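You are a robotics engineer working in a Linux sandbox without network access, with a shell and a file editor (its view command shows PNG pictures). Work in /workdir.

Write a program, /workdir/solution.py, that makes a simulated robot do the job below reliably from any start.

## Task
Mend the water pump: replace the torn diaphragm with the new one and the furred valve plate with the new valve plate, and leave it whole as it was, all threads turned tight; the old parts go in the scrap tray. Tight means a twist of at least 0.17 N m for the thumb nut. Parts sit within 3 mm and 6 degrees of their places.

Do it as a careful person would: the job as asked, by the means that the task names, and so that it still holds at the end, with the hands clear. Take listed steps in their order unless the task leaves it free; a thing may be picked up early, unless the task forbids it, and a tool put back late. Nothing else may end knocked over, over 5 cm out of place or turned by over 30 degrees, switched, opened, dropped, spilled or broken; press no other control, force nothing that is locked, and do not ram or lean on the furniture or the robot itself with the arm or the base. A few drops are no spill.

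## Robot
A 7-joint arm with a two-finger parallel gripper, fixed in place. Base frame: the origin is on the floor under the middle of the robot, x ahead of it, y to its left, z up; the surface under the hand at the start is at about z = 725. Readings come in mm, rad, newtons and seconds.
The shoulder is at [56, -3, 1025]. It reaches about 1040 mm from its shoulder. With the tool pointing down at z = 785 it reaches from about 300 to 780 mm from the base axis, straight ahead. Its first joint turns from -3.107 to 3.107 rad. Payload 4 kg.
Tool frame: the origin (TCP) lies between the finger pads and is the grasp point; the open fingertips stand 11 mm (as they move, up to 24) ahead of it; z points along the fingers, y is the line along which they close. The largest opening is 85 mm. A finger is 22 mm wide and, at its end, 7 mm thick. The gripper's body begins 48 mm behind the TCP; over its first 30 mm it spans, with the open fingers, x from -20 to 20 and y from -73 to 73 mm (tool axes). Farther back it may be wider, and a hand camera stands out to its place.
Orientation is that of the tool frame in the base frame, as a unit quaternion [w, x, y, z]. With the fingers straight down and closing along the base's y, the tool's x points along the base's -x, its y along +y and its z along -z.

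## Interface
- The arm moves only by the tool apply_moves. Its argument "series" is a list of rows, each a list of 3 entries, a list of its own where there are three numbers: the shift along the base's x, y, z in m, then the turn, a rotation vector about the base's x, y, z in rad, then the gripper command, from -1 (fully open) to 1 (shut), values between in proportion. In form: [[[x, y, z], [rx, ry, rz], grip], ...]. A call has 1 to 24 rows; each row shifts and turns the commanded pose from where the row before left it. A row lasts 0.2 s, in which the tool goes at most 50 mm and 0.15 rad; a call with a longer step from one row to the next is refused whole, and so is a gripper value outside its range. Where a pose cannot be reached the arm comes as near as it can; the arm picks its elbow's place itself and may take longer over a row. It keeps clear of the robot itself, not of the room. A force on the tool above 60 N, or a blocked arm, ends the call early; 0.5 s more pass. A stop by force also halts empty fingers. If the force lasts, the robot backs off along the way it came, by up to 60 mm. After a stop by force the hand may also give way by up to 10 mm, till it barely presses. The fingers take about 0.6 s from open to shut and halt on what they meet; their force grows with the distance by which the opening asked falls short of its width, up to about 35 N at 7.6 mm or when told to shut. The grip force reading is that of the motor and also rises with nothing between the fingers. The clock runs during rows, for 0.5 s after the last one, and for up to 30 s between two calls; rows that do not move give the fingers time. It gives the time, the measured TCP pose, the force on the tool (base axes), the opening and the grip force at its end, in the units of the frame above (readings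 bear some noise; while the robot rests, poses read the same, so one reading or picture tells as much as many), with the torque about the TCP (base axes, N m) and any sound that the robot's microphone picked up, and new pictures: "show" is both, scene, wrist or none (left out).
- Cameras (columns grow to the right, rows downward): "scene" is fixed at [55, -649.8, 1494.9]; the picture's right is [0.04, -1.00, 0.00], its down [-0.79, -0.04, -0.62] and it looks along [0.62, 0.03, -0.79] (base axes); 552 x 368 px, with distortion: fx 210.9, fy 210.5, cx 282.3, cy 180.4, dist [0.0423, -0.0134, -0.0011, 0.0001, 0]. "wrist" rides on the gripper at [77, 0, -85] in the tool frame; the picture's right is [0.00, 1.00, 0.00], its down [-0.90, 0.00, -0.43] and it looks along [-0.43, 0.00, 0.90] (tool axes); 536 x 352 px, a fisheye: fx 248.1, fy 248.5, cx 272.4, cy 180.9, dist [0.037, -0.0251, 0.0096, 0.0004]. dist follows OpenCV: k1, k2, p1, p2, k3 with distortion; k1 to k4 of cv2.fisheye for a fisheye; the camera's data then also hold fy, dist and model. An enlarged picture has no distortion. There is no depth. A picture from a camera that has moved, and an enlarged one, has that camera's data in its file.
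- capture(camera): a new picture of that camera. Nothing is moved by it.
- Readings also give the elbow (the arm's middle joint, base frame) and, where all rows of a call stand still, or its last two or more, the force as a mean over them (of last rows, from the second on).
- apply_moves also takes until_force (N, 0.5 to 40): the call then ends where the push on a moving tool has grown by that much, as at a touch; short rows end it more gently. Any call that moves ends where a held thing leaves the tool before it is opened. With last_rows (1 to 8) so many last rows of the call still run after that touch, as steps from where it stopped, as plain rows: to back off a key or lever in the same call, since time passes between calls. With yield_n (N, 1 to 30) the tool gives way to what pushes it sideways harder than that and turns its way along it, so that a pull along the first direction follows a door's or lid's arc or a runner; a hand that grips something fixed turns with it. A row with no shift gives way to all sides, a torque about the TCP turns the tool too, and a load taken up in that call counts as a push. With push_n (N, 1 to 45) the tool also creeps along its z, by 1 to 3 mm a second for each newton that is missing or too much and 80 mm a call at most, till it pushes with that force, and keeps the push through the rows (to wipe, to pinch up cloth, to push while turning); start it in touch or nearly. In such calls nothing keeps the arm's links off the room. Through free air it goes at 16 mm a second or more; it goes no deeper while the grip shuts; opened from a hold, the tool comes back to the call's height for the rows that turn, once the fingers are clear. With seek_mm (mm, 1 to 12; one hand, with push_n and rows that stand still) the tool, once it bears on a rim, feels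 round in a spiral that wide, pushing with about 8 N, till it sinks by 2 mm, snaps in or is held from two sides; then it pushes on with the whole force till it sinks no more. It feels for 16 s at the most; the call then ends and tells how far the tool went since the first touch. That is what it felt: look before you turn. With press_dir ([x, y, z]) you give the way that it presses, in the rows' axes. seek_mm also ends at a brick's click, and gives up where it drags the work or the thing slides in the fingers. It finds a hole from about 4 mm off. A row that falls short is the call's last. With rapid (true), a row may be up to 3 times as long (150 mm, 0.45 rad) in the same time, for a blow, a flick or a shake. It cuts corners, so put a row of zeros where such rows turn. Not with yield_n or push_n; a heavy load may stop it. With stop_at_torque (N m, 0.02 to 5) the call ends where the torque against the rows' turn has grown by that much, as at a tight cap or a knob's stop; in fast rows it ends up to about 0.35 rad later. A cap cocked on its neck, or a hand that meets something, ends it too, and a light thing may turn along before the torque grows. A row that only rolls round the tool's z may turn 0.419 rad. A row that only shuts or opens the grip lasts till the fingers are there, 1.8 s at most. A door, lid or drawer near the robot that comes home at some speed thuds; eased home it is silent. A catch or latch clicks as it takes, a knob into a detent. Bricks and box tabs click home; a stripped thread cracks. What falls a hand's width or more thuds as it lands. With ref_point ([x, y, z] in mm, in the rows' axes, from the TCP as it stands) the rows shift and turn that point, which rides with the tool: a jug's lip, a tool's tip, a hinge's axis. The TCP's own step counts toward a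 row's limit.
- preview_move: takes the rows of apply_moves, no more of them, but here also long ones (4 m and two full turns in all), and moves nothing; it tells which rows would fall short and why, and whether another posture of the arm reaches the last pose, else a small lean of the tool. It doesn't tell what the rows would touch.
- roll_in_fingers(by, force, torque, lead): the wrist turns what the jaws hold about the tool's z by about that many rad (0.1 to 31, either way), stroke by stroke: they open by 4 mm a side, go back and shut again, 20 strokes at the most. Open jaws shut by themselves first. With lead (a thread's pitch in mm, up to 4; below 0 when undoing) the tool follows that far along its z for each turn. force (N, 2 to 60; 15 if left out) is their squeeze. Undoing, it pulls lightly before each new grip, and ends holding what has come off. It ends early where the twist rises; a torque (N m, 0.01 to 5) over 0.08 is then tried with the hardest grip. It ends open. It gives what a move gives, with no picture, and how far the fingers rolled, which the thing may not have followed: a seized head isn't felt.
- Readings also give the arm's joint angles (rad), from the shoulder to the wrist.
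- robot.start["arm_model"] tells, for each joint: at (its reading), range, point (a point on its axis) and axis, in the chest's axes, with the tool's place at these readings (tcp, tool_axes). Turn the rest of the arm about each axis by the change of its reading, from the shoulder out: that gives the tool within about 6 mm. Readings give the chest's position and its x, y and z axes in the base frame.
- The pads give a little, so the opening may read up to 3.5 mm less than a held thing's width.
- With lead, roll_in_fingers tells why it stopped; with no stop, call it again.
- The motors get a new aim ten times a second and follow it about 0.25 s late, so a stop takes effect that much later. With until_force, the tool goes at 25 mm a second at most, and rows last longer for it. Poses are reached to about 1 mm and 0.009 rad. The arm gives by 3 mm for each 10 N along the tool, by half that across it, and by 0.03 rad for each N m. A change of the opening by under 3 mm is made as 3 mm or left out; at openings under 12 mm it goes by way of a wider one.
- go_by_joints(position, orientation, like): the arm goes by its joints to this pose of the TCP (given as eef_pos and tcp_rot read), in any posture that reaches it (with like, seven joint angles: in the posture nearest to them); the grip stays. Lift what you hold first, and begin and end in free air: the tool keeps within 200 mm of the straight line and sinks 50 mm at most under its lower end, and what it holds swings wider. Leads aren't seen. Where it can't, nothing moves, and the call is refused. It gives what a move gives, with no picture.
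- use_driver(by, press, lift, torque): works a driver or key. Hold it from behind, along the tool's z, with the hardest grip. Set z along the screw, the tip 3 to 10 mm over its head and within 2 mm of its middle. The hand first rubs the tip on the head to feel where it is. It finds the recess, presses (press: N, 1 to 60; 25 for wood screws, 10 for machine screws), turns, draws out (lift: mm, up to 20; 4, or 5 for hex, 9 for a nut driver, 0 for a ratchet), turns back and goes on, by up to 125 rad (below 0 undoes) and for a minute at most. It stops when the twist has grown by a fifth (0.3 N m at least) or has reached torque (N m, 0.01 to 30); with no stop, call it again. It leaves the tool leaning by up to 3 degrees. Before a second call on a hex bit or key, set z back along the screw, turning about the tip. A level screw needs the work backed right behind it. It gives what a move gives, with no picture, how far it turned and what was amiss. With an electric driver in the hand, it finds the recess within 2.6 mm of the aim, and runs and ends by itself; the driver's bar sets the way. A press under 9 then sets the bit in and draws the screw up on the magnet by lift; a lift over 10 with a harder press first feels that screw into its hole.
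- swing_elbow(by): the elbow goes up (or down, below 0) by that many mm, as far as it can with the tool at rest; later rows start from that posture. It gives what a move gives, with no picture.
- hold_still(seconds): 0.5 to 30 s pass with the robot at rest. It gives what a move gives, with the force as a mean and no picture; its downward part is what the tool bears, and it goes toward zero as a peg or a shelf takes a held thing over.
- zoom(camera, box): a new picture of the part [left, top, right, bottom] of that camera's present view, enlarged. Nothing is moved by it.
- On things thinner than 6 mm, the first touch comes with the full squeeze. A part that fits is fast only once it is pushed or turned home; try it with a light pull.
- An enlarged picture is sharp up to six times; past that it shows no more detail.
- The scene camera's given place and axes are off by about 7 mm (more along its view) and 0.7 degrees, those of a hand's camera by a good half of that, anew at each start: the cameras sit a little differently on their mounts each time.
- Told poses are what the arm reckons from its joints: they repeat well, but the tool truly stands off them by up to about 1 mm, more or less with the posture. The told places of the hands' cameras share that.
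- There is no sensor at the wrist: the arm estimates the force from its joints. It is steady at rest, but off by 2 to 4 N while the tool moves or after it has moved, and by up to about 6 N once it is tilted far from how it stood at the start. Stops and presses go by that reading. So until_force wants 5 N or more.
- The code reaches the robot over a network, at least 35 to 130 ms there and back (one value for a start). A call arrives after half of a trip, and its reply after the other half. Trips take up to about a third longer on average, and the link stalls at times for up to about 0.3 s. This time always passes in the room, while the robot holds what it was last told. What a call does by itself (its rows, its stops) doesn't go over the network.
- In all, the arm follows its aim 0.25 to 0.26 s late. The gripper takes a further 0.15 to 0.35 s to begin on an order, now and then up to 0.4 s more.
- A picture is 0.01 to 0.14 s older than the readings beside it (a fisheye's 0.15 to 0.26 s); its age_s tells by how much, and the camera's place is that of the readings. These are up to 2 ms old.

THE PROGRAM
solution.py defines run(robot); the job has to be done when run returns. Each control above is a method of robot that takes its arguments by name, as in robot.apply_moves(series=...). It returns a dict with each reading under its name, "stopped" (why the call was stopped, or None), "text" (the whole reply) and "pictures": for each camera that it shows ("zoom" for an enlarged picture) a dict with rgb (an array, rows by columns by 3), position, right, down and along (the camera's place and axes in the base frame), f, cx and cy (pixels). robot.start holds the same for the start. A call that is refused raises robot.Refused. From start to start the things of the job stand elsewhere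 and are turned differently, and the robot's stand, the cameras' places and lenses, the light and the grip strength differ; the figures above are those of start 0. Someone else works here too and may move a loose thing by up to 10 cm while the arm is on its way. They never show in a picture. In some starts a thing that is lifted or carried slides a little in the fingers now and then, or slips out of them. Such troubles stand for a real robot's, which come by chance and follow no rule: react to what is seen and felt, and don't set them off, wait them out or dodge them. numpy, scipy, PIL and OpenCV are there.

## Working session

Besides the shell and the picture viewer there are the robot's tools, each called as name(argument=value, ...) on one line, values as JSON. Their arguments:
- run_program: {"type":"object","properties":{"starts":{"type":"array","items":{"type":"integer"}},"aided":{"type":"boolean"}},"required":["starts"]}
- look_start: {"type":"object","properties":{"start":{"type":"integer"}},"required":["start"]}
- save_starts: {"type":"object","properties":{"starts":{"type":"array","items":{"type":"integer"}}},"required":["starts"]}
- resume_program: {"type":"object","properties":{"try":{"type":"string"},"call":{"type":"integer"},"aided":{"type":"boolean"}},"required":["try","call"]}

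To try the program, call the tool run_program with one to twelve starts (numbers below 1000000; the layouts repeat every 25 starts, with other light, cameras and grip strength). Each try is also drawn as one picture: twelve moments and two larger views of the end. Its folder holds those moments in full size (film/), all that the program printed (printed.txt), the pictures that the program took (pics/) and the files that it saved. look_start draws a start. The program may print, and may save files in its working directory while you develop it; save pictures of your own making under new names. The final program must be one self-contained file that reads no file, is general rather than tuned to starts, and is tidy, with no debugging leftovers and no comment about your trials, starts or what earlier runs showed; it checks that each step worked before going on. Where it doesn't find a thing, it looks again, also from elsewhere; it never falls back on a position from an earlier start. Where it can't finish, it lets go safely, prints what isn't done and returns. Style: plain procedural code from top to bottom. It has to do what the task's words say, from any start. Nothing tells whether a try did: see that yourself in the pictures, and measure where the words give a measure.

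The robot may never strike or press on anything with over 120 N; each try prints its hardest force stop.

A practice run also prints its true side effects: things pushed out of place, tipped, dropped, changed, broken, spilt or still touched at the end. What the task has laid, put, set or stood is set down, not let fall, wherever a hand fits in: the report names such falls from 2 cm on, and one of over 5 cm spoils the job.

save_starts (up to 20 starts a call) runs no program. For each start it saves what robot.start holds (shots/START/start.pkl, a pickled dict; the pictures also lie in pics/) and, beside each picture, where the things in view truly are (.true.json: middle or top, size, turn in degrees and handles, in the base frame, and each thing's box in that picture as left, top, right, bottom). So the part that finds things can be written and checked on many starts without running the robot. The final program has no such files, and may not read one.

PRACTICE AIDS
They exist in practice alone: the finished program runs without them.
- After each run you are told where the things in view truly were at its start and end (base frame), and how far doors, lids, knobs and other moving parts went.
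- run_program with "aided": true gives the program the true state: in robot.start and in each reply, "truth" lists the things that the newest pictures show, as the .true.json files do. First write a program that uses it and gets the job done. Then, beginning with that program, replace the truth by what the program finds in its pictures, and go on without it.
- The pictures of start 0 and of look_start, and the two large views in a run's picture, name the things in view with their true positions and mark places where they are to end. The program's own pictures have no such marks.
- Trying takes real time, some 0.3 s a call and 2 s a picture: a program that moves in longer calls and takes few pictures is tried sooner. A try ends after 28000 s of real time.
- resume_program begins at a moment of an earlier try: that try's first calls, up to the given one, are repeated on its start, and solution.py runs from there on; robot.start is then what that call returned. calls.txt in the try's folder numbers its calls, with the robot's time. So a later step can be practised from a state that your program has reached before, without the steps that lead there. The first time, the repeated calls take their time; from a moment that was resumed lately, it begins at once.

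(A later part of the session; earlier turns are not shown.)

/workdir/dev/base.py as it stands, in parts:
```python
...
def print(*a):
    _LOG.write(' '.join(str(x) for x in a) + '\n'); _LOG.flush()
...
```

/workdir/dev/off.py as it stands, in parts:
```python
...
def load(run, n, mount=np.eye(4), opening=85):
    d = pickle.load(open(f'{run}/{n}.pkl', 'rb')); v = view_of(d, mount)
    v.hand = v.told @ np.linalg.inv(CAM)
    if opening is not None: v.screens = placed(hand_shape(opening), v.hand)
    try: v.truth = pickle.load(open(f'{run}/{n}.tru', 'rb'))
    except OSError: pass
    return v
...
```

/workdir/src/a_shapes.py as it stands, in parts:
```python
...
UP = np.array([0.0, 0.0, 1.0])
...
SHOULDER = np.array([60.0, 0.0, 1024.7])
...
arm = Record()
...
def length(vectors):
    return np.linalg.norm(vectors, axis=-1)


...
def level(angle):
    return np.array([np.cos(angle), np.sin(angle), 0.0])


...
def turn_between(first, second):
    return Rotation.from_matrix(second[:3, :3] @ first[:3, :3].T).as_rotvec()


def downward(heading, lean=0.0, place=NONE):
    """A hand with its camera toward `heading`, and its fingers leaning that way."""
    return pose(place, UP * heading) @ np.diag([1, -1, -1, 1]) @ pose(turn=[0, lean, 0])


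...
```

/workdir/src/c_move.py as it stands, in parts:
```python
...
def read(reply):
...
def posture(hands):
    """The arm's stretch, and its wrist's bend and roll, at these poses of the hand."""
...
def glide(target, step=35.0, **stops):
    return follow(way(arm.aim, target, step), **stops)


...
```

```bash
cd /workdir && cat src/e_handle.py
```

```text
# ------------------------------------------------------------------- places

def new_place(base, frames, entry, slack, lean):
    """Where a thing may end: any of `frames` on the thing `base`, or on the table.

    It may meet the base from `entry` mm above on, and can slide the last `slack` mm by
    itself. The hand may lean there by `lean`.
    """
    return Record(base=base, frames=np.array(frames), entry=entry, slack=slack, lean=lean)


def goals_of(place):
    return place.base.pose @ place.frames if place.base else place.frames


def all_round(place=NONE):
    return np.array([pose(place, UP * TURN * k / 24) for k in range(24)])


def spare_place(thing, slope=0.0):
    """A roomy spot of bare table near the pump, for the thing upright or tipped by `slope`."""
    space = room.space
    for other in others(thing):
        space = np.minimum(space, length((room.cells - centre(other))[..., :2]) - other.radius)
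    out = length((room.cells - SHOULDER)[..., :2])
    costs = (length(room.cells - room.pump.pose[:3, 3]) - np.minimum(room.space, 110)
             + 8 * np.maximum(thing.radius + 48 - space, 0)
             + 5 * np.maximum(np.abs(out - 530) - 130, 0))
    best = np.unravel_index(costs.argmin(), costs.shape)
    if space[best] < thing.radius + 15:
        raise Stuck(f"there is no room to put the {thing.name} down")
    tipped = pose(turn=[slope, 0, 0])
    lowest = apply(tipped, thing.skin)[:, 2].min()
    stances = tipped @ alike(thing)[::1 if thing.period else 4] if slope else [tipped]
    return new_place(None, [frame @ stance for stance in stances
                            for frame in all_round(room.cells[best] - UP * lowest)], 4, 7, 0.85)


def tray_place(thing):
    """The spots along the tray's middle that leave room for a second disc."""
    slots = [np.array([0, along, TRAY_FLOOR]) for along in (-50, -17, 17, 50)]
    free = [slot for slot in slots
            if all(length(apply(room.tray.pose, slot) - centre(other)) > 62
                   for other in others(thing, room.tray))]
    if not free:
        raise Stuck("there is no room in the scrap tray")
    frames = np.concatenate([all_round(slot) for slot in free])
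    flipped = frames @ pose(2 * thing.middle, [np.pi, 0, 0])
    return new_place(room.tray, [*frames, *flipped], 24, 7, 0.7)


def seat_place(thing, seat, tip, lean=0.0):
    """A seat on the pump, reached over a pin or studs that end at the height `tip`."""
    frames = [seat] if thing is room.head else seat @ alike(thing)
    entry = tip - seat[2, 3]
    return new_place(room.pump, frames, entry, min(entry - 4, 14), lean)


# ----------------------------------------------------------------- handling

def grasps_of(thing):
    """Poses of the hand in the thing's frame, and what each costs for being a poor hold."""
    deepest = min(7.5, thing.waist - 1.5) - fingertip(thing.width)
    leans = np.radians(np.arange(-180, 180, 5))
    holds = [(downward(side, lean, UP * thing.waist) @ pose([7 * np.sin(2 * lean), 0, 0]), 0.0)
             for side in thing.sides for lean in leans]
    if askew(thing) and abs(2 * thing.middle[2] - thing.width) < 2:
        by_the_ends = pose(thing.middle, [TURN / 4, 0, 0])
        holds += [(by_the_ends @ downward(side, lean), 1.0) for side in (0, np.pi) for lean in leans]
    options = [(hand @ pose(UP * (deepest - short)), cost + 0.1 * short) for hand, cost in holds
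               if tilt(thing.pose @ hand) > np.pi - 1.05 for short in (0, 1.5, 3, 4.5, 6)]
    return [np.array(column) for column in zip(*options)] or (np.zeros((0, 4, 4)), np.zeros(0))


def hover(thing, hand):
    """The hand drawn back from its grasp till the fingertips are clear above the thing."""
    top = apply(thing.pose, thing.skin)[:, 2].max()
    if over_pump(thing):
        top = max(top, room.table + STUD_TOP)
    below = top + 14 - apply(hand, UP * fingertip(thing.width))[2] + 11 * abs(hand[2, 0])
    return hand @ pose(-UP * below / abs(hand[2, 2]))


def over_pump(thing):
    return length((centre(thing) - centre(room.pump))[:2]) < 50 and centre(thing)[2] > room.table + 60


def crowding(hand, points, solids):
    """A cost for the hand's nearness to things; infinite where it would run into them."""
    there, above, behind = gaps([hand, shifted(hand, UP * 6), hand @ pose(-UP * 30)], points, solids)
    gap = min(above, behind)
    if gap < 1.5 or (there < 0.8 and not arm.held):
        return np.inf
    return 0.04 * max(0, 7 - gap) ** 2


def awkwardness(hands, most_lean):
    leans = np.pi - tilt(hands)
    return np.where(leans < most_lean, strain(hands) + 3 * leans ** 2 + 4 * leans ** 4, np.inf)


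def plan(thing, place):
    """The easiest grasp and goal that take the thing to the place, or None."""
    goals = goals_of(place)
    if arm.held:
        grasps, costs = np.linalg.inv(arm.in_hand)[None], np.zeros(1)
    else:
        grasps, costs = grasps_of(thing)
        hands = thing.pose @ grasps
        costs += awkwardness(hands, np.pi) + 0.03 * length(hands[:, :3, 0] - arm.aim[:3, 0])
    ends = goals @ grasps[:, None]
    costs = costs[:, None] + awkwardness(ends, place.lean + (0.16 if arm.held else 0.05))
    taking, leaving = skin(hand_shape(thing.width + 14)), skin(hand_shape(thing.width + 8))
    before, after = obstacles(), obstacles(thing)
    at_start = {0: 0.0} if arm.held else {}
    best, least, tried = None, np.inf, 0
    for grasp, goal in zip(*np.unravel_index(np.argsort(costs, axis=None), costs.shape)):
        if costs[grasp, goal] >= least or tried > 1000:
            break
        if grasp not in at_start:
            at_start[grasp] = crowding(thing.pose @ grasps[grasp], taking, before)
        cost = costs[grasp, goal] + at_start[grasp]
        if cost < least:
            tried += 1
            cost += crowding(ends[grasp, goal], leaving, after)
        if cost < least:
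            best, least = Record(grasp=grasps[grasp], goal=goals[goal]), cost - 0.02
    return best


def view_in_hand(thing):
    """A close picture of the held thing, in the hand's frame and with any squash undone."""
    view = close_view(centre(thing), 0.95 * thing.radius + 8)
    squash = arm.opening / thing.width if thing.soft else 1
    view.frame = arm.camera @ arm.mount
    view.frame[1, :3] *= squash
    view.screens = hand_shape(arm.opening / squash)
    return view


def fit_in_hand(thing, view, slides=(0,), pivots=(0,)):
    waist = apply(arm.first_hold, UP * thing.waist)
    guesses = [pose(waist - slide * arm.hand[2, :3], [0, pivot, 0]) @ pose(-waist) @ arm.first_hold
               for slide in slides for pivot in pivots]
    return best_fit(view, thing.shape, guesses, 0, (0.7, 0.3, 3, 0.01, 0.08, 0.02))


def take_hold(thing):
    """Shut the fingers on the thing and note how it sits; tell whether it sits well."""
    set_jaws(0)
    if not -5 < arm.opening - thing.width < 3:
        return False
    view = view_in_hand(thing)
    held = np.linalg.inv(view.hand) @ thing.pose
    held[1, 3] -= apply(held, thing.middle)[1]
    play = (3, 0.3, 0.5, 0.02, 0.02, 0.02) if askew(thing) else (3, 0.2, 0, 0, 0, 0.02)
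    fit = best_fit(view, thing.shape, [shifted(held, [x, 0, 0]) for x in range(-6, 7)], 0, play)
    if fit.share < thing.sure - 0.2 or abs((fit.pose - held)[0, 3]) > 4.5:
        return False
    arm.held, thing.on = thing, None
    arm.in_hand = arm.first_hold = fit.pose
    arm.first_fit = fit_in_hand(thing, view)
    return True


def check_hold(thing):
    """See how the thing has slid in the fingers since they shut; tell whether it shows."""
    view = view_in_hand(thing)
    fit = fit_in_hand(thing, view, np.arange(-2, 13))
    if fit.share < 0.7 * arm.first_fit.share:
        fit = fit_in_hand(thing, view, np.arange(-2, 13), np.arange(-0.6, 0.7, 0.1))
    if fit.share < 0.5 * arm.first_fit.share:
        return False
    arm.in_hand = fit.pose @ np.linalg.inv(arm.first_fit.pose) @ arm.first_hold
    thing.pose = arm.hand @ arm.in_hand
    return True


def lift(thing):
    """Draw the held thing straight up, off any pin or stud; tell whether it came freely."""
    lowest = apply(thing.pose, thing.skin)[:, 2].min()
    by = max(8, room.table + STUD_TOP + 4 - lowest) if over_pump(thing) else 8
    return rise(by, 4, until_force=15)


def let_go(thing):
    """Open the fingers and draw them back from the thing."""
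    arm.held = None
    set_jaws(thing.width + 8)
    back = hover(thing, arm.aim)
    follow(way(arm.aim, back, 12) + [back])


def pick(thing, place):
    """Take the thing up in a grasp that suits the place; tell whether that worked."""
    choice = plan(thing, place)
    if not choice:
        return False
    travel(hover(thing, thing.pose @ choice.grasp), thing.width + 14)
    expected = centre(thing)
    if not refresh(thing):
        if thing.on and not watch(thing.on):
            find_again(thing.on)
        if length(centre(thing) - expected) < 3:
            find_again(thing)
        return False
    choice = plan(thing, place)
    if not choice or length(centre(thing) - expected) > 3:
        return False
    hand = thing.pose @ choice.grasp
    if length(turn_between(arm.aim, hand)) > 0.3:
        travel(hover(thing, hand))
    if not glide(hand @ pose(-UP * 2), 3.5, until_force=6):
        glide(hover(thing, hand), 12)
        return False
    settle(hand)
    if take_hold(thing) and (lift(thing) or lift(thing)):
        return True
    if arm.held:
        glide(hand, 2, until_force=6)
    let_go(thing)
    return False


def lower(thing, goal, place):
    """Lower the held thing to the goal by feel; tell whether it may be let go there."""
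    hand = goal @ np.linalg.inv(arm.in_hand)
    settle(shifted(hand, UP * (place.entry + 3)))
    for force in (6, 7, 9):
        rise(hand[2, 3] - 5 - arm.aim[2, 3], 1.5, until_force=force)
        left = thing.pose[2, 3] - goal[2, 3]
        if left < 2.2 or (left > place.entry - 3 and force > 6):
            break
    if left < max(2.2, place.slack):
        return True
    rise(hand[2, 3] + place.entry + 14 - arm.aim[2, 3], 4)
    return False


def bring(thing, place):
    """Carry the held thing to the place and lower it there; tell whether it sits."""
    misses = 0
    for _ in range(10):
        choice = plan(thing, place)
        if not choice:
            return False
        travel(shifted(choice.goal @ choice.grasp, UP * (place.entry + 14)))
        if place.base:
            expected = centre(place.base)
            if not watch(place.base):
                return False
            if length(centre(place.base) - expected) > 5:
                continue
        if not check_hold(thing) and place.base is room.pump:
            return False
        choice = plan(thing, place)
        aside = 1.5 * level(2.4 * misses) if misses > 1 else NONE
        if choice and lower(thing, shifted(choice.goal, aside), place):
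            return True
        misses += 1
        if place.base is not room.pump and misses > 1:
            break
    return False


def watch(base):
    """Make sure of the pump or the tray from where the hand is; tell whether it shows."""
    lay_flat(base, room.table)
    top = apply(base.pose, 1.6 * base.middle)
    return (refresh(base, close_view(top, 0.85 * base.radius if base is room.tray else 72))
            or refresh(base, close_view(top, base.radius + 30), 40))


def release(thing, place):
    """Let go of the thing at the place, and see how it has come to rest."""
    let_go(thing)
    if tilt(thing.pose) < 0.25:
        lay_flat(thing, goals_of(place)[0][2, 3] if place.base else room.table)
    on_pump = place.base is room.pump
    view = close_view(centre(thing), 68 if on_pump else thing.radius + 12)
    if on_pump:
        refresh(room.pump, view)
    fit = best_fit(view, thing.shape, [thing.pose], 8, (3, 3, 2, 0.04, 0.04, 0.1),
                   solids_of(others(thing)))
    if fit.share < thing.sure - thing.doubt:
        find_again(thing)
    elif tilt(fit.pose) > 0.07 or abs(fit.pose[2, 3] - thing.pose[2, 3]) > 2.5:
        thing.pose = at_rest(thing, fit.pose, view.frame[:3, 3]) if not on_pump else fit.pose
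    else:
        refresh(thing, view)


def in_tray(thing):
    inside = apply(np.linalg.inv(room.tray.pose) @ thing.pose, thing.skin)
    return np.all(np.abs(inside) < (53, 90, 30))


def sits(thing, place):
    """Whether the thing is at the place: anyhow in the tray, upright, or true in its seat."""
    if place.base is room.tray:
        return in_tray(thing)
    return not askew(thing) and (not place.base or any(
        length((goal - thing.pose)[:3, 3]) < 2.4 and length(turn_between(goal, thing.pose)) < 0.07
        for goal in goals_of(place)))


def way_down(thing):
    """The spare place that leaves the thing as near to upright as one grasp can."""
    for slope in (0, 0.15, *(thing.lying + np.array([0, -0.35, 0.3, 0.6])), np.pi):
        place = spare_place(thing, slope)
        if plan(thing, place):
            return place
    raise Stuck(f"the hand can't get at the {thing.name}")


def set_aside(thing):
    """Put the held thing down on a spare spot of the table."""
    for _ in range(4):
        place = way_down(thing)
        if bring(thing, place):
            release(thing, place)
            return
        room.space[length(room.cells - place.frames[0][:3, 3]) < 50] = 0
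    raise Stuck(f"the {thing.name} could not be put down")


def fetch(thing, place_for):
    """Take the thing to its place and hold it there, whatever befalls it; give the place.

    Where no one grasp suits both ends, it is put down and taken anew in between.
    """
    for _ in range(24):
        try:
            place = place_for(thing)
            if (askew(thing) and place.base is room.pump) or not plan(thing, place):
                if arm.held or pick(thing, way_down(thing)):
                    set_aside(thing)
            elif arm.held or pick(thing, place):
                if bring(thing, place):
                    return place
                set_aside(thing)
                if place.base:
                    find_again(place.base)
        except Slipped:
            find_again(thing)
    raise Stuck(f"the {thing.name} could not be brought to its place")


def move(thing, place_for):
    """Take the thing to its place, let go, and see that it lies there as it should."""
    for _ in range(4):
        place = fetch(thing, place_for)
        release(thing, place)
        if sits(thing, place):
            thing.on = place.base
            return
    raise Stuck(f"the {thing.name} does not sit in its place")
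```

```bash
cd /workdir && cat src/f_job.py; cat dev/build.sh; ls dev; cat dev/x_drop.py
```

```text
# --------------------------------------------------------------- thumb nuts

def stud_seat(stud, up=0.0):
    """A nut's frame on the pump, `up` mm short of tight."""
    return pose([*CORNERS[stud] * STUD_OFFSET, FLANGE_TOP + BOSS_TOP + up])


def turning_pose(stud, heading):
    """The hand on a stud's axis, with its fingertips just clear of the pump head."""
    height = FLANGE_TOP + BLOCK_TOP + fingertip(25) + 1.8
    return downward(heading, 0, apply(room.pump.pose, np.append(CORNERS[stud] * STUD_OFFSET, height)))


def swivel(point, by, step):
    """Poses of the hand as it turns round the upright through the point."""
    return [pose(point, UP * by * part) @ pose(-point) @ arm.aim
            for part in np.linspace(0, 1, int(abs(by) / step) + 2)]


def roll(opening, by):
    """Set the jaws, then roll by up to `by`, as far as the wrist goes; give how far."""
    by = np.clip(by, -WRIST_STOP - arm.roll, WRIST_STOP - arm.roll)
    arm.asked = opening
    quick, slow = (swivel(arm.aim[:3, 3], by, step) for step in (0.41, 0.14))
    try:
        free = follow(quick + quick[-1:] * 3)
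    except arm.robot.Refused:  # long rows are taken only right round the tool's axis
        free = follow(slow)
    if not free:
        raise Stuck("the hand met something while turning a thumb nut")
    for _ in range(4):
        if length(turn_between(arm.hand, arm.aim)) < 0.06:
            break
        follow([arm.aim])
    return abs(by)


def unscrew(nut, stud):
    """Turn a nut off its stud, and end holding it."""
    heading = bearing(centre(nut) - SHOULDER) - 2.4
    for _ in range(4):
        travel(shifted(turning_pose(stud, heading), UP * 22), nut.width + 12)
        expected = centre(nut)
        if not watch(room.pump):
            find_again(room.pump)
        elif length(centre(nut) - expected) < 3 and glide(
                shifted(turning_pose(stud, heading), UP), 3.5, until_force=6):
            break
    else:
        raise Stuck("the fingers do not get round a thumb nut")
    settle(turning_pose(stud, heading))
    to_go = (THREAD_LENGTH / PITCH + 0.9) * TURN
    for _ in range(30):
        roll(nut.width + 8, -TURN)
        to_go -= roll(0, to_go)
        if to_go < 0.1:
            start = arm.aim
            if rise(9, 1, until_force=7):
                nut.pose = shifted(room.pump.pose @ stud_seat(stud, THREAD_LENGTH), UP * 9)
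                return
            glide(start, 3)
            to_go = 1.8 * TURN
    raise Stuck("a thumb nut does not come off")


def take_off(nut, stud):
    """Unscrew a nut and stand it on the table."""
    unscrew(nut, stud)
    nut.on = None
    if not take_hold(nut):
        if arm.opening > nut.width / 2:
            rise(-12, 1.5, until_force=6)
            let_go(nut)
        find_again(nut)
    move(nut, spare_place)


def bears_twist():
    """Try the nut between the fingers with the twist asked for; tell whether it stands."""
    reply = read(arm.robot.roll_in_fingers(by=0.6, force=35, torque=TIGHT, lead=PITCH))
    arm.aim, arm.asked = arm.hand, arm.opening
    return "torque asked for" in str(reply["stopped"]) and abs(reply["fingers rolled"]) < 0.3


def tighten(nut, stud):
    """Turn down the nut that the hand holds on a stud; tell whether it gets tight.

    The last of the turns are spare: the fingers slide round a nut that is tight.
    """
    arm.held = None
    rise(-0.7)
    first_turn = min(3.0, arm.roll + WRIST_STOP)
    follow(swivel(centre(nut), -first_turn, 0.14))
    to_go = (THREAD_LENGTH / PITCH + 0.6) * TURN - first_turn
    for _ in range(5):
        set_jaws(nut.width + 8)
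        settle(turning_pose(stud, bearing(arm.aim[:3, 0])))
        while to_go > 1.2:
            roll(nut.width + 8, TURN)
            to_go -= roll(0, -to_go)
            if arm.opening < nut.width / 2:
                raise Slipped("a thumb nut fell off its stud")
        nut.pose, nut.on = room.pump.pose @ stud_seat(stud), room.pump
        if bears_twist():
            return True
        to_go = 4.0
    return False


def is_down(nut):
    """Whether the nut is seen to bear on the pump head, from here or from elsewhere."""
    for aside in (np.pi, 1.7, -1.7, None):
        top = apply(room.pump.pose, UP * STUD_TOP)
        view = close_view(top, 70)
        if refresh(room.pump, view):
            fit = best_fit(view, nut.shape, [shifted(nut.pose, UP * up) for up in range(8)], 0,
                           (0.3, 0.3, 3, 0.01, 0.01, 0), solids_of(others(nut)))
            if fit.share > nut.sure - 0.1 and abs(fit.pose[2, 3] - nut.pose[2, 3]) < 2:
                return True
        if aside is not None:
            look_from(top + 110 * level(bearing(top - SHOULDER) + aside) + UP * 170, top)
    return False


def put_on(nut, stud):
    """Set a nut on a stud and turn it down; tell whether it ends tight on the pump head."""
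    for _ in range(3):
        if nut.on:
            take_off(nut, stud)
        fetch(nut, lambda part: seat_place(part, stud_seat(stud, THREAD_LENGTH), STUD_TOP))
        try:
            tight = tighten(nut, stud)
        except Slipped:
            find_again(nut)
            continue
        let_go(nut)
        if tight and is_down(nut):
            return True
    return False


# ------------------------------------------------------------------ the job

def begin(robot):
    """Note the arm's state, and list the pump as it is put together."""
    vars(arm).update(robot=robot, held=None, asked=WIDEST, mount=np.eye(4))
    read(robot.start)
    arm.aim = arm.hand
    arm.camera = np.linalg.inv(arm.hand) @ view_of(robot.start["pictures"]["wrist"]).told
    room.things, room.tint = [], np.array([0.15, 0.23, 4.85])
    set_table(ROUGH_TABLE)
    red = (0.66, -0.19, 0.3)
    room.pump = new_thing("pump", MOTOR_SHAPE, red, 30, TURN / 2, sure=0.38, pose=np.eye(4))
    room.head = new_thing("pump head", HEAD_SHAPE, red, 30, TURN / 2, 34, 41.5, sure=0.4,
                          sides=(TURN / 4, -TURN / 4), pose=pose(UP * FLANGE_TOP), on=room.pump)
    room.nuts = [new_thing("thumb nut", NUT_SHAPE, (0.1, 0.65, 0.36), 25, 0, 24.5, 20,
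                           lying=1.31, pose=stud_seat(stud), on=room.pump) for stud in range(4)]
    room.tray = new_thing("scrap tray", TRAY_SHAPE, (0.0, 0.8, 0.28), 130, TURN / 2, sure=0.38)


def scrap(disc, height):
    """Take the uppermost disc out of the pump and lay it in the tray; give its seat."""
    seat = pose(UP * height)
    top = apply(room.pump.pose, UP * height)
    for aside in (np.pi, 1.7, -1.7):
        if not look_from(top + 35 * level(bearing(top - SHOULDER) + aside) + UP * 210, top):
            continue
        disc.pose = room.pump.pose @ seat
        view = close_view(top, 68)
        if not refresh(room.pump, view):
            find_again(room.pump)
            continue
        fit = best_fit(view, disc.shape, [room.pump.pose @ seat @ spin for spin in spins(disc)], 3,
                       STANDING, solids_of(others(disc)))
        if fit.share > disc.sure:
            disc.pose, disc.on = fit.pose, room.pump
            spin = bearing(fit.pose[:3, 0]) - bearing(room.pump.pose[:3, 0])
            move(disc, tray_place)
            return pose(UP * height, UP * spin)
    raise Stuck(f"the {disc.name} is not to be seen in the pump")


def check_scrap(disc):
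    """See that the disc still lies in the tray, and lay it back if it doesn't."""
    place = centre(disc)
    look_from(place - 60 * level(bearing(place - SHOULDER)) + UP * 240, place)
    if not watch(room.tray):
        find_again(room.tray)
    if not refresh(disc):
        find_again(disc)
    if not in_tray(disc):
        move(disc, tray_place)


def mend(to_do):
    """Do the steps of the job, striking each off `to_do` when it is done."""
    new_diaphragm = new_disc("new diaphragm", 10, (0.42, 0.53, 0.25), soft=True)
    new_plate = new_disc("new valve plate", 12, (-0.72, -0.72, 0.45))
    old_diaphragm = new_disc("torn diaphragm", 10, (-0.14, -0.16, 0.13), soft=True)
    old_plate = new_disc("furred valve plate", 12, (-0.14, -0.16, 0.13))

    measure_pump()
    map_table()
    for thing in (room.tray, new_diaphragm, new_plate):
        find(thing, centre(room.pump), False)
    to_do.pop(0)

    for stud, nut in enumerate(room.nuts):
        take_off(nut, stud)
    move(room.head, spare_place)
    to_do.pop(0)

    old_diaphragm.pose, old_diaphragm.on = room.pump.pose @ pose(UP * FLANGE_TOP), room.pump
    plate_seat = scrap(old_plate, FLANGE_TOP + 10)
    diaphragm_seat = scrap(old_diaphragm, FLANGE_TOP)
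    to_do.pop(0)

    move(new_diaphragm, lambda disc: seat_place(disc, diaphragm_seat, PIN_TOP, 0.3))
    move(new_plate, lambda disc: seat_place(disc, plate_seat, PIN_TOP, 0.3))
    to_do.pop(0)

    move(room.head, lambda head: seat_place(head, pose(UP * FLANGE_TOP), STUD_TOP))
    to_do.pop(0)

    if not all([put_on(nut, stud) for stud, nut in enumerate(room.nuts)]):
        raise Stuck("a thumb nut does not get tight")
    to_do.pop(0)

    check_scrap(old_plate)
    check_scrap(old_diaphragm)
    to_do.pop(0)


def withdraw():
    """Put down what is still held, and take the hand up and clear of the work."""
    thing = arm.held
    try:
        if thing:
            set_aside(thing)
    except (Stuck, Slipped):
        if arm.held:
            arm.held = None
            rise(room.table - arm.aim[2, 3], 3, until_force=6)
    if arm.asked == 0:
        set_jaws(min(WIDEST, arm.opening + 8))
    glide(raised(arm.aim, room.table + 320), 20)


def run(robot):
    to_do = ["find the pump, the new parts and the scrap tray",
             "take off the thumb nuts and the pump head",
             "lay the old valve plate and diaphragm in the scrap tray",
             "fit the new diaphragm and valve plate",
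             "put the pump head back",
             "put the thumb nuts back and turn them tight",
             "see that the old parts still lie in the scrap tray"]
    begin(robot)
    try:
        mend(to_do)
        print("The pump is mended.")
    except (Stuck, Slipped, robot.Refused) as trouble:
        print(f"Stopped: {trouble}. Not done: {'; '.join(to_do)}.")
    withdraw()
cd /workdir
if [ "$1" = final ]; then cat src/*.py > solution.py; else cat src/*.py dev/harness.py $2 > solution.py; fi
python3 -m py_compile solution.py
after.sh
base.py
build.sh
cl.sh
e1.py
e2.py
e3.py
e4.py
e5.py
e6.py
e7.py
ed.py
fix.pkl
harness.py
lg.sh
mont.py
mounts.pkl
off.py
stat.py
t1.py
t2.py
t3.py
t4.py
t5.py
t6.py
t7.py
tail.sh
v0.py
v1.py
x_drop.py
x_short.py
x_tight.py
_rng = None
_travel, _follow = travel, follow
def travel(target, opening=None):
    global _rng
    if _rng is None: _rng = np.random.default_rng(int(arm.robot.start['pictures']['wrist']['rgb'].sum()))
    thing = arm.held
    if thing and _H.dropped < 7 and getattr(thing, 'drops', 0) < 2 and _rng.random() < (0.3 if 'nut' in thing.name else 0.45):
        points = np.concatenate([skin(hand_shape(arm.opening)), apply(arm.in_hand, arm.held.skin)])
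        up, onward = route(target, points, 0); path = up + onward
        ks = [k for k, p in enumerate(path) if p[2, 3] > room.table + 80]
        if ks:
            k = ks[_rng.integers(len(ks))]; _H.dropped += 1; thing.drops = getattr(thing, 'drops', 0) + 1
            follow(path[:k + 1]); arm.held = None; set_jaws(thing.width + 8); set_jaws(0)
            _log('!DROP', thing.name, f'row {k}/{len(path)}', _true(thing), 'pump', centre(room.pump))
            raise Slipped('induced')
    return _travel(target, opening)
```

```bash
cd /workdir && cat dev/harness.py dev/ed.py dev/off.py dev/t7.py dev/t6.py dev/lg.sh dev/tail.sh dev/after.sh; ls runs | tail -30; nproc
```

```text
# ======================================================== development harness
import time as _time, pickle as _pickle, traceback as _tb
_LOG = open('log.txt', 'w'); _H = Record(depth=0, clock=0, calls=0, truth=[], pics=0, t0=_time.time(), picks=0, fits=[], drop=None, dropped=0, strokes=[], rolled=None)
np.set_printoptions(precision=1, suppress=True, linewidth=200)
def _log(*a):
    _LOG.write(f'{_H.clock:6.0f} #{_H.calls:<4}' + ' ' * _H.depth + ' '.join(str(x) for x in a) + '\n'); _LOG.flush()
class _Robot:
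    def __init__(s, r): s.r = r; s.start = r.start; s.Refused = r.Refused; _H.truth = r.start.get('truth', [])
    def __getattr__(s, n):
        def call(**kw):
            r = getattr(s.r, n)(**kw); _H.calls += 1; _H.clock = r.get('clock', _H.clock); _H.truth = r.get('truth', _H.truth)
            _H.rolled = r.get('fingers rolled')
            if r.get('stopped') and 'as much as was asked' not in r['stopped'] and 'torque asked' not in r['stopped']: _log('!STOP', r['stopped'][:150], r.get('ft_force'))
            if 'as much as was asked' in str(r.get('stopped')): _H.fits.append(f"F{r['ft_force']}z{r['eef_pos'][2]}".replace(' ', ''))
            for k in r:
                if any(w in k for w in ('sound', 'heard', 'microphone', 'thud')): _log('!SOUND', k, r[k])
            if 'ft_force' in r and length(np.array(r['ft_force'])) > 16: _log('!FORCE', r['ft_force'], r['eef_pos'])
            for p in r.get('pictures', {}).values(): p['call'] = _H.calls
            return r
        return call
def _true(thing):
    if thing.pose is None: return 'nopose'
    name = {'pump': 'pump motor', 'scrap tray': 'scrap'}.get(thing.name, thing.name); c = centre(thing)
    ts = [t for t in _H.truth if t['name'] == name]
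    s = f'at{c} tilt{np.degrees(tilt(thing.pose)):.0f}'
    if not ts: return s
    t = min(ts, key=lambda t: length(np.array(t.get('centre', t.get('top'))) - c)); e = c - t.get('centre', t.get('top'))
    y = np.degrees(wrapped(bearing(thing.pose[:3, 0]) - np.radians(t['yaw']), thing.period)) if thing.period else 0
    return s + f" err{e} dyaw{y:.1f} truetilt{t.get('tilt')}"
def _fmt(x):
    if isinstance(x, Record): return getattr(x, 'name', None) or (f'fit{x.share:.2f}' if hasattr(x, 'share') else '')
    if isinstance(x, (float, np.floating)): return f'{x:.2f}'
    if isinstance(x, (bool, np.bool_, int, str)): return str(x)
    if isinstance(x, np.ndarray) and x.shape == (3,): return str(x)
    if isinstance(x, list) and len(x) < 14: return '[' + ' '.join(_fmt(y) for y in x) + ']'
    return ''
def _hand():
    return f'hand{arm.hand[:3, 3]} lean{180 - np.degrees(tilt(arm.hand)):.0f} j7={arm.roll:.2f} w={arm.opening}'
def _wrap(name, enter=False, extra=None):
    f = globals()[name]
    def g(*a, **k):
        if enter: _log('>', name, *[_fmt(x) for x in a])
        _H.depth += 1; t = _time.time(); n = len(_H.fits)
        try: r = f(*a, **k)
        except Exception as e: _H.depth -= 1; _log('<', name, 'RAISED', repr(e), _hand()); raise
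        _H.depth -= 1
        th = [x for x in a if isinstance(x, Record) and hasattr(x, 'name')]
        _log('<' if enter else '-', name, *[_fmt(x) for x in a], '=', _fmt(r), *([_true(th[0])] if th and name not in ('plan', 'fits_at', 'sightings') else []), extra(r, *a) if extra else '', '' if enter else ' '.join(x if k == 0 or name != 'fits_at' else x[2:5] for k, x in enumerate(_H.fits[n:])), f'{_time.time() - t:.0f}s' if _time.time() - t > 6 else '')
        return r
    globals()[name] = g
_best_fit = best_fit
def best_fit(view, *a, **k):
    r = _best_fit(view, *a, **k); _H.fits.append(f"q{r.share:.2f}@{view.picture.get('call')}")
    with open('fits.pkl', 'ab') as f: _pickle.dump((view.picture.get('call'), view.frame, arm.opening, a[0], a[1][:1], a[2:], k, r, _H.truth), f)
    return r
def _plan_info(r, thing, place):
    if not r: return 'NONE'
    a, b = thing.pose @ r.grasp, r.goal @ r.grasp
    return f'lean {180 - np.degrees(tilt(a)):.0f}>{180 - np.degrees(tilt(b)):.0f} roll {posture(a)[2]:.1f}>{posture(b)[2]:.1f} goal{r.goal[:3, 3]}'
for _n in ('find_pump', 'find', 'take_off', 'move', 'scrap', 'put_on', 'pick', 'bring', 'set_aside', 'find_again', 'withdraw', 'release'): _wrap(_n, True)
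def _strokes(*a):
    s = ' '.join(_H.strokes); _H.strokes = []; return 'STROKES ' + s
for _n in ('unscrew', 'tighten'): _wrap(_n, True, _strokes)
for _n in ('spot_pump', 'fits_at', 'refresh', 'sits', 'is_down', 'check_hold'): _wrap(_n)
def _nut_here():
    ts = [t for t in _H.truth if t['name'] == 'thumb nut' and length(np.array(t['centre'])[:2] - arm.hand[:2, 3]) < 12]
    return [(t['centre'][2], t['yaw']) for t in ts]
_wrap('bears_twist', extra=lambda r: f'{_H.rolled} {_nut_here()}')
_roll = roll
def roll(o, by):
    r = _roll(o, by)
    if o == 0: _H.strokes.append(f'{np.sign(by) * r:.1f}{_nut_here()}'.replace(' ', '').replace('.0,', ',').replace('.0)', ')').replace('[', '').replace(']', ''))
    return r
for _n in ('lower', 'take_hold', 'lift'): _wrap(_n, extra=lambda r, *a: _hand())
_plan = plan
def plan(thing, place):
    t = _time.time(); r = _plan(thing, place); s = _plan_info(r, thing, place)
    if s[:12] != getattr(_H, 'last', '')[:12] or _time.time() - t > 8: _log('- plan', thing.name, f'slope{np.degrees(tilt(place.frames[0])):.0f}', s, f'{_time.time() - t:.0f}s')
    _H.last = s
    return r
_wrap('feel_height', extra=lambda r: f'table {room.table:.1f}')
_wrap('calibrate', extra=lambda r: f'{_true(room.pump)} mount {arm.mount[:3, 3]} {np.degrees(turn_between(np.eye(4), arm.mount)) * 10}')
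def _map_info(r):
    im = np.dstack([np.clip(room.space * 2, 0, 255), room.top * 100, (distance(room.furniture[1:], room.cells + UP * 10) < 0) * 255]).astype(np.uint8); cv2.imwrite('map.png', im)
    return [(s.frame[:3, 3], s.half, round(np.degrees(bearing(s.frame[:3, 0])))) for s in room.furniture[1:]], [(t['centre'], t['yaw']) for t in _H.truth if t['name'] == 'leaflet']
_wrap('map_table', extra=_map_info)
_run = run
def run(robot):
    try: _run(_Robot(robot))
    except Exception: _log(_tb.format_exc()); print('CRASH', _tb.format_exc()[-300:])
    _log('END', f'{_time.time() - _H.t0:.0f}s real')
def sub(p, old, new, n=1):
    p = '/workdir/' + p; s = open(p).read()
    assert s.count(old) >= 1 and (n == 0 or s.count(old) == n), (p, old, s.count(old))
    open(p, 'w').write(s.replace(old, new))
def fn(p, name, new):
    import re
    p = '/workdir/' + p; s = open(p).read()
    a = s.index(f'def {name}('); m = re.search(r'\n\n\n', s[a:]); b = a + m.end() if m else len(s)
    open(p, 'w').write(s[:a] + (new.strip('\n') + '\n\n\n' if new.strip() else '') + s[b:])
import sys, glob, pickle, time, os
import numpy as np
np.set_printoptions(precision=2, suppress=True, linewidth=200)
exec(''.join(open(f).read() for f in sorted(glob.glob('/workdir/src/*.py'))))
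from PIL import Image
U = np.array([1, -1, 0]) / 2**.5; V = np.array([1, 1, 0]) / 2**.5
CAM = np.eye(4); CAM[:3, :3] = np.array([[0, 1, 0], [-.9029, 0, -.4297], [-.4297, 0, .9029]]).T; CAM[:3, 3] = [76.9, 0, -84.05]
def load(run, n, mount=np.eye(4), opening=85):
    d = pickle.load(open(f'{run}/{n}.pkl', 'rb')); v = view_of(d, mount)
    v.hand = v.told @ np.linalg.inv(CAM)
    if opening is not None: v.screens = placed(hand_shape(opening), v.hand)
    try: v.truth = pickle.load(open(f'{run}/{n}.tru', 'rb'))
    except OSError: pass
    return v
def pumppose(run):
    P = np.array([t for t in pickle.load(open(f'{run}/cal0.tru', 'rb')) if t['name'] == 'pump head'][0]['centre'])
    return pose(U * round(P @ U / 5) * 5 + V * round(P @ V / 5) * 5 + UP * 725, UP * np.radians(-135))
WHOLE = MOTOR_SHAPE + placed(HEAD_SHAPE, pose(UP * 82)) + sum([placed(NUT_SHAPE, pose([*(c * 30), 115])) for c in CORNERS], [])
def draw(v, items, scale=1, gamma=1.0):
    im = (255 * (v.picture['rgb'] / 255.) ** gamma).astype(np.uint8); im = cv2.resize(im, None, fx=scale, fy=scale, interpolation=cv2.INTER_CUBIC)
    for k, (shape, frame) in enumerate(items):
        for p in outline(v, shape, frame, [])[1]: cv2.circle(im, tuple(np.round(((p + .5) * scale - .5) * 8).astype(int).tolist()), 8, [(0, 255, 0), (0, 255, 255), (255, 0, 255)][k % 3], -1, cv2.LINE_AA, 3)
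    return im
def sheet(ims, cols, out='pics/m.png', size=None):
    if size: ims = [cv2.resize(i, None, fx=size / max(i.shape), fy=size / max(i.shape), interpolation=cv2.INTER_AREA) for i in ims]
    h = max(i.shape[0] for i in ims); w = max(i.shape[1] for i in ims); W = np.zeros((h * -(-len(ims) // cols), w * cols, 3), np.uint8)
    for k, i in enumerate(ims): W[k // cols * h:k // cols * h + i.shape[0], k % cols * w:k % cols * w + i.shape[1]] = i
    Image.fromarray(W).save('/workdir/' + out)
def err(a, b): return np.r_[a[:3, 3] - b[:3, 3], np.degrees(turn_between(b, a))]
RUNS = sorted(glob.glob('/workdir/runs/00[78]*'))
import json
def picfile(run, call):
    calls = [int(l.split()[0]) for l in open(f'{run}/calls.txt') if l.split()[-1] in ('zoom', 'capture')]
    fs = sorted((f for f in glob.glob(f'{run}/pics/*.png') if '/000_' not in f), key=lambda f: int(os.path.basename(f).split('_')[0]))
    return fs[calls.index(call)]
def picture(run, call):
    f = picfile(run, call); d = json.load(open(f[:-3] + 'json')); d['rgb'] = np.array(Image.open(f).convert('RGB')); return d
def fits(run):
    out = []
    with open(f'{run}/fits.pkl', 'rb') as f:
        while True:
            try: c, frame, opening, shape, guess, args, kw, r, truth = pickle.load(f)
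            except EOFError: return out
            out.append(Record(call=c, frame=frame, opening=opening, shape=shape, guess=guess[0], args=args, kw=kw, fit=r, truth=truth, run=run))
def fitview(x):
    v = view_of(picture(x.run, x.call)); v.hand = v.told @ np.linalg.inv(CAM); v.frame = x.frame
    v.screens = hand_shape(x.opening) if length(x.frame[:3, 3]) < 200 else placed(hand_shape(x.opening), v.hand); return v
def show(items, cols=3, size=480, gamma=0.8):
    ims = []
    for run, call in items:
        run = f'/workdir/runs/{run}'; xs = [x for x in fits(run) if x.call == call]
        if not xs: ims.append(picture(run, call)['rgb']); continue
        xs2 = sorted([x for x in xs if x.fit.share], key=lambda x: -x.fit.merit)[:1]
        ims.append(draw(fitview(xs[0]), [(x.shape, x.fit.pose) for x in xs2], gamma=gamma))
    sheet(ims, cols, size=size)
exec(open('/workdir/dev/off.py').read())
class Fake: pass
def scene(s):
    r = Fake(); r.start = pickle.load(open(f'/workdir/shots/{s}/start.pkl', 'rb')); begin(r)
    run = [x for x in RUNS if '008' in x and int(x.split('start')[1]) % 25 == s][0]
    tr = {t['name']: t for n in ('start_scene', 'survey0', 'survey1', 'survey2') for t in pickle.load(open(f'{run}/{n}.tru', 'rb'))}
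    put(room.pump, pumppose(run)); t = tr['scrap']; room.tray.pose = pose(np.array(t['top']) - 4 * UP, UP * np.radians(t['yaw']))
    m = cv2.imread(f'/workdir/runs/012_start{50 + s}/map.png'); room.space = m[..., 0] / 2.; room.top = m[..., 1] > 0; room.cells = grid(room.pump.pose[:3, 3], 550, CELL)
    pts = room.cells[m[..., 2] > 0]; c = pts.mean(0); u = np.linalg.svd(pts - c, full_matrices=False)[2][1]; u *= np.sign(u @ U)
    room.furniture.append(prism((20, 220), (0, 300), (20, 0), corner=0.5, frame=pose(c - 26 * u, UP * bearing(u)) @ pose(turn=[0, 0.44, 0])))
def drop_at(thing, xy, slope, heading):
    turn = pose(turn=UP * heading) @ pose(turn=[slope, 0, 0]) @ pose(-thing.middle)
    for z in np.arange(725, 760, 0.25):
        f = pose([*xy, z]) @ turn
        if distance(obstacles(thing), apply(f, thing.skin)).min() > 0: return f
if __name__ == '__main__':
    rng = np.random.default_rng(int(sys.argv[1])); kind, slope = sys.argv[2], float(sys.argv[3])
    for s in range(12):
        scene(s); out = []
        th = room.nuts[0] if kind == 'nut' else new_disc('d', 10, None); th.on = None
        while len(out) < 5:
            xy = room.pump.pose[:2, 3] + rng.normal(0, 130, 2); k = np.unravel_index(length(room.cells[..., :2] - xy).argmin(), room.top.shape)
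            f = drop_at(th, xy, slope, rng.uniform(0, TURN)) if room.top[k] else None
            if f is None: continue
            th.pose = f; t0 = time.time()
            try:
                pl = way_down(th); c = plan(th, pl); out.append(f'{np.degrees(tilt(pl.frames[0])):.0f}:{180 - np.degrees(tilt(f @ c.grasp)):.0f}>{180 - np.degrees(tilt(c.goal @ c.grasp)):.0f}{"E" * int(abs(c.grasp[2, 1]) > .5)} {time.time() - t0:.0f}s')
            except Stuck: out.append(f'STUCK u{(centre(th) - centre(room.pump)) @ U:.0f} v{(centre(th) - centre(room.pump)) @ V:.0f} {time.time() - t0:.0f}s')
        print(s, ' | '.join(out), flush=True)
from off import *
import off, json
class Fake: pass
for s in range(12):
    r=Fake(); r.start=pickle.load(open(f'/workdir/shots/{s}/start.pkl','rb')); begin(r)
    run=[x for x in RUNS if '008' in x and int(x.split('start')[1])%25==s][0]
    tr={t['name']:t for n in('start_scene','survey0','survey1','survey2') for t in pickle.load(open(f'{run}/{n}.tru','rb'))}
    put(room.pump,pumppose(run)); t=tr['scrap']; room.tray.pose=pose(np.array(t['top'])-4*UP,UP*np.radians(t['yaw']))
    for x in [room.head]+room.nuts: x.pose=None
    ds=[]
    for n,h in(('new diaphragm',10),('new valve plate',12)):
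        d=new_disc(n,h,None); t=tr[n]; d.pose=pose([*t['centre'][:2],725],UP*np.radians(t['yaw'])); ds.append(d)
    def info(th,pl):
        t0=time.time(); c=plan(th,pl)
        if not c: return f'NONE {time.time()-t0:.1f}s'
        a,b=th.pose@c.grasp,c.goal@c.grasp; return f'{180-np.degrees(tilt(a)):.0f}deg r{posture(a)[2]:.1f}>{posture(b)[2]:.1f} {time.time()-t0:.1f}s'
    out=[info(d,seat_place(d,pose(UP*(82+10*k)),PIN_TOP,.3)) for k,d in enumerate(ds)]
    for h,z in((12,92),(10,82)):
        o=new_disc('old',h,None); o.pose=room.pump.pose@pose(UP*z); pl=tray_place(o); out.append(info(o,pl)); c=plan(o,pl); o.pose=c.goal if c else goals_of(pl)[0]
    print(s,' | '.join(out))
print(len(skin(hand_shape(70))))
sed -E 's/ +/ /g; s/\[ /[/g; s/\. /.0 /g; s/ \]/]/g; s/ tilt0//; s/ truetilt0//; s/ dyaw0.0//; s/thumb nut/nut/; s/ = True/ ok/; s/ lean0//'
# usage: tail.sh RUN N  -> last N informative lines before withdraw
sed '/> withdraw/,$d' /workdir/runs/$1/log.txt | grep -v -E '^ *[0-9]+ #[0-9]+ +>|< (bring|set_aside|move|scrap|take_off|put_on|find_again|release) .*=' | awk '/RAISED/{if(r++)next}{print}' | tail -n $2 | sh /workdir/dev/lg.sh | cut -c1-${3:-185}
# usage: after.sh RUN N [K] -> N informative lines after the K-th last induced drop
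n=$(grep -n '!DROP' /workdir/runs/$1/log.txt | tail -n ${3:-1} | head -1 | cut -d: -f1)
tail -n +$n /workdir/runs/$1/log.txt | grep -v -E '^ *[0-9]+ #[0-9]+ +>|< (bring|set_aside|move|scrap|take_off|put_on|find_again|release|pick) .*=|- lift' | head -n $2 | sh /workdir/dev/lg.sh | cut -c1-160
010_start28
010_start5
011_start0
011_start1
011_start28
011_start5
012_start50
012_start51
012_start52
012_start53
012_start54
012_start55
012_start56
012_start57
012_start58
012_start59
012_start60
012_start61
013_start51
013_start53
013_start58
013_start75
013_start77
013_start79
013_start80
013_start81
013_start82
013_start84
013_start85
013_start86
2
```

```bash
cd /workdir && ls; ls shots | head -40; python3 - <<'E'
import pickle
s=pickle.load(open('shots/0/start.pkl','rb'))
print(s.keys())
print(s['arm_model'])
E
```

```text
__pycache__
dev
pics
runs
shots
solution.py
src
start0
0
1
10
11
2
3
4
5
6
7
8
9
dict_keys(['stopped', 'text', 'clock', 'eef_pos', 'tcp_rot', 'ft_force', 'ft_torque', 'grip_width', 'grasp_force', 'joint angles', 'elbow', 'chest position', 'chest axes', 'pictures', 'arm_model'])
{'at': [-0.96098, 0.28571, 0.00017, 1.4577, -0.00035, 1.39836, -2.18044], 'range': [[-3.05433, 3.05433], [-2.19911, 2.19911], [-3.05433, 3.05433], [0.03491, 2.53073], [-3.05433, 3.05433], [-2.04204, 2.04204], [-3.05433, 3.05433]], 'point': [[60.0, 0.0, -128.4], [55.6, -3.1, 0.0], [84.3, -55.3, 201.9], [123.5, -100.3, 403.7], [246.3, -265.0, 367.9], [306.2, -350.5, 349.7], [306.4, -350.3, 182.2]], 'axis': [[0.0, 0.0, 1.0], [0.8198, 0.5727, 0.0], [-0.1614, 0.2311, -0.9595], [0.8199, 0.5725, 0.0], [-0.564, 0.8077, 0.1718], [0.8199, 0.5725, 0.0003], [-0.0001, -0.0004, 1.0]], 'slides': [False, False, False, False, False, False, False], 'tcp': [306.4, -350.2, 40.2], 'tool_axes': [[-1.0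, 0.0002, -0.0001], [0.0002, 1.0, 0.0004], [0.0001, 0.0004, -1.0]]}
```

```bash
cd /workdir && for r in runs/013_*; do echo "== $r $(tail -1 $r/printed.txt | cut -c1-90)"; grep -n -E 'j7=-?(3\.0|2\.9)' $r/log.txt | head -2 | sh dev/lg.sh | cut -c1-220; done; head -5 runs/013_start80/calls.txt
```

```text
== runs/013_start51 Stopped: the thumb nut could not be brought to its place. Not done: take off the thumb nut
== runs/013_start53 Stopped: the arm's way is blocked. Not done: lay the old valve plate and diaphragm in the 
== runs/013_start58 Stopped: the arm's way is blocked. Not done: take off the thumb nuts and the pump head; la
116: 664 #248 - take_hold nut ok at[535.5 -388.4 736.4] tilt75 err[-0.5 0.6 0.4] truetilt75 hand[550.6 -398.7 754.4] lean18 j7=-3.06 w=24.9 q0.71@248 q0.72@248 
117: 665 #249 - lift nut ok at[535.5 -388.2 745.0] tilt75 err[-0.5 0.8 1.0] truetilt75 hand[550.5 -398.8 763.1] lean18 j7=-3.06 w=24.9 
== runs/013_start75 Stopped: the new valve plate could not be brought to its place. Not done: fit the new diap
== runs/013_start77 Stopped: the arm's way is blocked. Not done: lay the old valve plate and diaphragm in the 
202: 872 #347 < pick RAISED Stuck("the arm's way is blocked") hand[430.3 -215.7 978.2] lean36 j7=3.05 w=72.3
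203: 872 #347 < move RAISED Stuck("the arm's way is blocked") hand[430.3 -215.7 978.2] lean36 j7=3.05 w=72.3
== runs/013_start79 Stopped: the furred valve plate could not be brought to its place. Not done: lay the old v
== runs/013_start80 Stopped: the arm does not get to where it should. Not done: put the thumb nuts back and tu
299: 1262 #498 < pick RAISED Stuck('the arm does not get to where it should') hand[521.2 -447.3 760.6] lean2 j7=-3.06 w=38.4
300: 1262 #498 < put_on RAISED Stuck('the arm does not get to where it should') hand[521.2 -447.3 760.6] lean2 j7=-3.06 w=38.4
== runs/013_start81 Stopped: the arm does not get to where it should. Not done: take off the thumb nuts and th
107: 665 #231 < pick RAISED Stuck('the arm does not get to where it should') hand[479.4 -485.4 754.2] lean13 j7=3.05 w=38.5
108: 665 #231 < move RAISED Stuck('the arm does not get to where it should') hand[479.4 -485.4 754.2] lean13 j7=3.05 w=38.5
== runs/013_start82 Stopped: the thumb nut could not be brought to its place. Not done: take off the thumb nut
== runs/013_start84 Stopped: the arm's way is blocked. Not done: take off the thumb nuts and the pump head; la
107: 657 #241 < pick RAISED Stuck("the arm's way is blocked") hand[296.0 -467.0 857.1] lean1 j7=3.06 w=46.4
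108: 657 #241 < move RAISED Stuck("the arm's way is blocked") hand[296.0 -467.0 857.1] lean1 j7=3.06 w=46.4
== runs/013_start85 The pump is mended.
612: 1380 #796 - take_hold nut ok at[486.7 -263.7 736.4] err[-0.3 0.3 -1.6] hand[486.7 -263.4 759.8] j7=3.07 w=24.8 q0.65@796 q0.65@796 
== runs/013_start86 Stopped: the arm's way is blocked. Not done: lay the old valve plate and diaphragm in the 
1 0.1 s capture
2 0.5 s zoom
3 8.4 s apply_moves
4 8.5 s capture
5 8.9 s zoom
```

```bash
cd /workdir && cp -r src /tmp/src_013 && cat > dev/x_flip.py <<'E'
def mend(to_do):
    _read = read
    def J(tag):
        r = arm.robot.hold_still(seconds=0.5); read(r)
        s, b, ro = posture(arm.hand)
        print(tag, np.round(r['joint angles'], 2).tolist(), f'model bend {b:.2f} roll {ro:.2f} err {length((arm.aim-arm.hand)[:3,3]):.0f} {length(turn_between(arm.aim, arm.hand)):.2f} t={r["clock"]:.0f}', r['elbow'])
    out = -0.785
    def at(dist, z, lean, aside=0.0, leandir=None):
        h = downward(out + aside, lean, SHOULDER * (1, 1, 0) + dist * level(out) + UP * z)
        return h
    J('start')
    for name, seq in (('A', [(420, 1000, 0, 0), (420, 980, 0.3, 0), (420, 960, 0.6, 0.3), (420, 950, 0.9, 0.3), (420, 950, 1.0, -0.3), (420, 1000, 0.6, -1), (420, 1050, 0, -1), (420, 1060, 0, 0)]),
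                      ('B', [(380, 980, 0.6, 1.5), (380, 940, 0.9, 0.7), (380, 940, 1.0, 0), (380, 940, 0.9, -0.7), (380, 980, 0.6, -1.5), (420, 1060, 0, 0)])):
        for a in seq:
            glide(at(*a)); J(f'{name}{a}')
        h = at(420, 1065, 0)
        q = Rotation.from_matrix(h[:3, :3]).as_quat()
        try:
            r = read(arm.robot.go_by_joints(position=h[:3, 3].tolist(), orientation=[q[3], *q[:3]], like=[out, 0.3, 0, 1.45, 0, 1.4, 0])); arm.aim = arm.hand
            print(r['text'][:300])
        except arm.robot.Refused as e: print('REFUSED', e)
        J('unwound')
E
sh dev/build.sh dev dev/x_flip.py; sed -n 95,108p runs/013_start84/log.txt | sh dev/lg.sh | cut -c1-200;  sed -n 95,108p runs/013_start81/log.txt | sh dev/lg.sh | cut -c1-200
```

```text
 619 #227 - lower nut ok at[491.5 -401.2 739.0] err[0.5 -0.2 1.0] truetilt1 hand[483.5 -393.1 767.4] lean45 j7=0.38 w=24.4 F[0.3,1.1,-1.1]z767.4 7s
 619 #227 < bring nut ok at[491.5 -401.2 739.0] err[0.5 -0.2 1.0] truetilt1 20s
 619 #227 > release nut 
 622 #230 - refresh nut ok at[491.0 -400.9 738.1] err[1.0 0.1 1.1] q0.72@230 
 622 #230 < release nut = at[491.0 -400.9 738.1] err[1.0 0.1 1.1] 
 622 #230 - sits nut ok at[491.0 -400.9 738.1] err[1.0 0.1 1.1] 
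 622 #230 < move nut = at[491.0 -400.9 738.1] err[1.0 0.1 1.1] 46s
 622 #230 < take_off nut 3 = at[491.0 -400.9 738.1] err[1.0 0.1 1.1] 284s
 622 #230 > move pump head 
 622 #230 - plan pump head slope0 lean 0>0 roll 0.3>-0.0 goal[491.6 -240.9 725.8] 0s
 622 #230 > pick pump head 
 657 #241 !FORCE [-0.4, -0.9, 18.4] [296.0, -467.0, 857.1]
 657 #241 < pick RAISED Stuck("the arm's way is blocked") hand[296.0 -467.0 857.1] lean1 j7=3.06 w=46.4
 657 #241 < move RAISED Stuck("the arm's way is blocked") hand[296.0 -467.0 857.1] lean1 j7=3.06 w=46.4
 640 #214 - check_hold nut ok at[470.6 -489.3 754.0] tilt75 err[-0.4 -1.3 0.0] truetilt75 q0.71@214 
 640 #214 - plan nut slope75 lean 51>50 roll -0.0>-0.0 goal[463.3 -481.6 733.1] 0s
 645 #217 - lower nut ok at[472.0 -490.8 736.5] tilt75 err[0.0 -0.8 0.5] truetilt75 hand[461.7 -480.3 748.8] lean50 j7=0.65 w=24.5 F[1.9,-0.6,-0.7]z748.8 
 645 #217 < bring nut ok at[472.0 -490.8 736.5] tilt75 err[0.0 -0.8 0.5] truetilt75 18s
 645 #217 > release nut 
 648 #220 < release nut = at[470.8 -487.6 736.2] tilt75 err[-1.2 0.4 0.2] truetilt75 
 648 #220 < set_aside nut = at[470.8 -487.6 736.2] tilt75 err[-1.2 0.4 0.2] truetilt75 21s
 648 #220 - plan nut slope0 NONE 0s
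 648 #220 - plan nut slope75 lean 5>5 roll 0.1>-0.5 goal[463.3 -481.6 733.1] 0s
 648 #220 > pick nut 
 657 #224 - refresh nut ok at[472.2 -488.3 736.3] tilt75 err[0.2 -0.3 0.3] truetilt75 q0.67@224 
 657 #224 - plan nut slope75 lean 10>10 roll 0.1>0.1 goal[463.3 -481.6 733.1] 0s
 665 #231 < pick RAISED Stuck('the arm does not get to where it should') hand[479.4 -485.4 754.2] lean13 j7=3.05 w=38.5
 665 #231 < move RAISED Stuck('the arm does not get to where it should') hand[479.4 -485.4 754.2] lean13 j7=3.05 w=38.5
```

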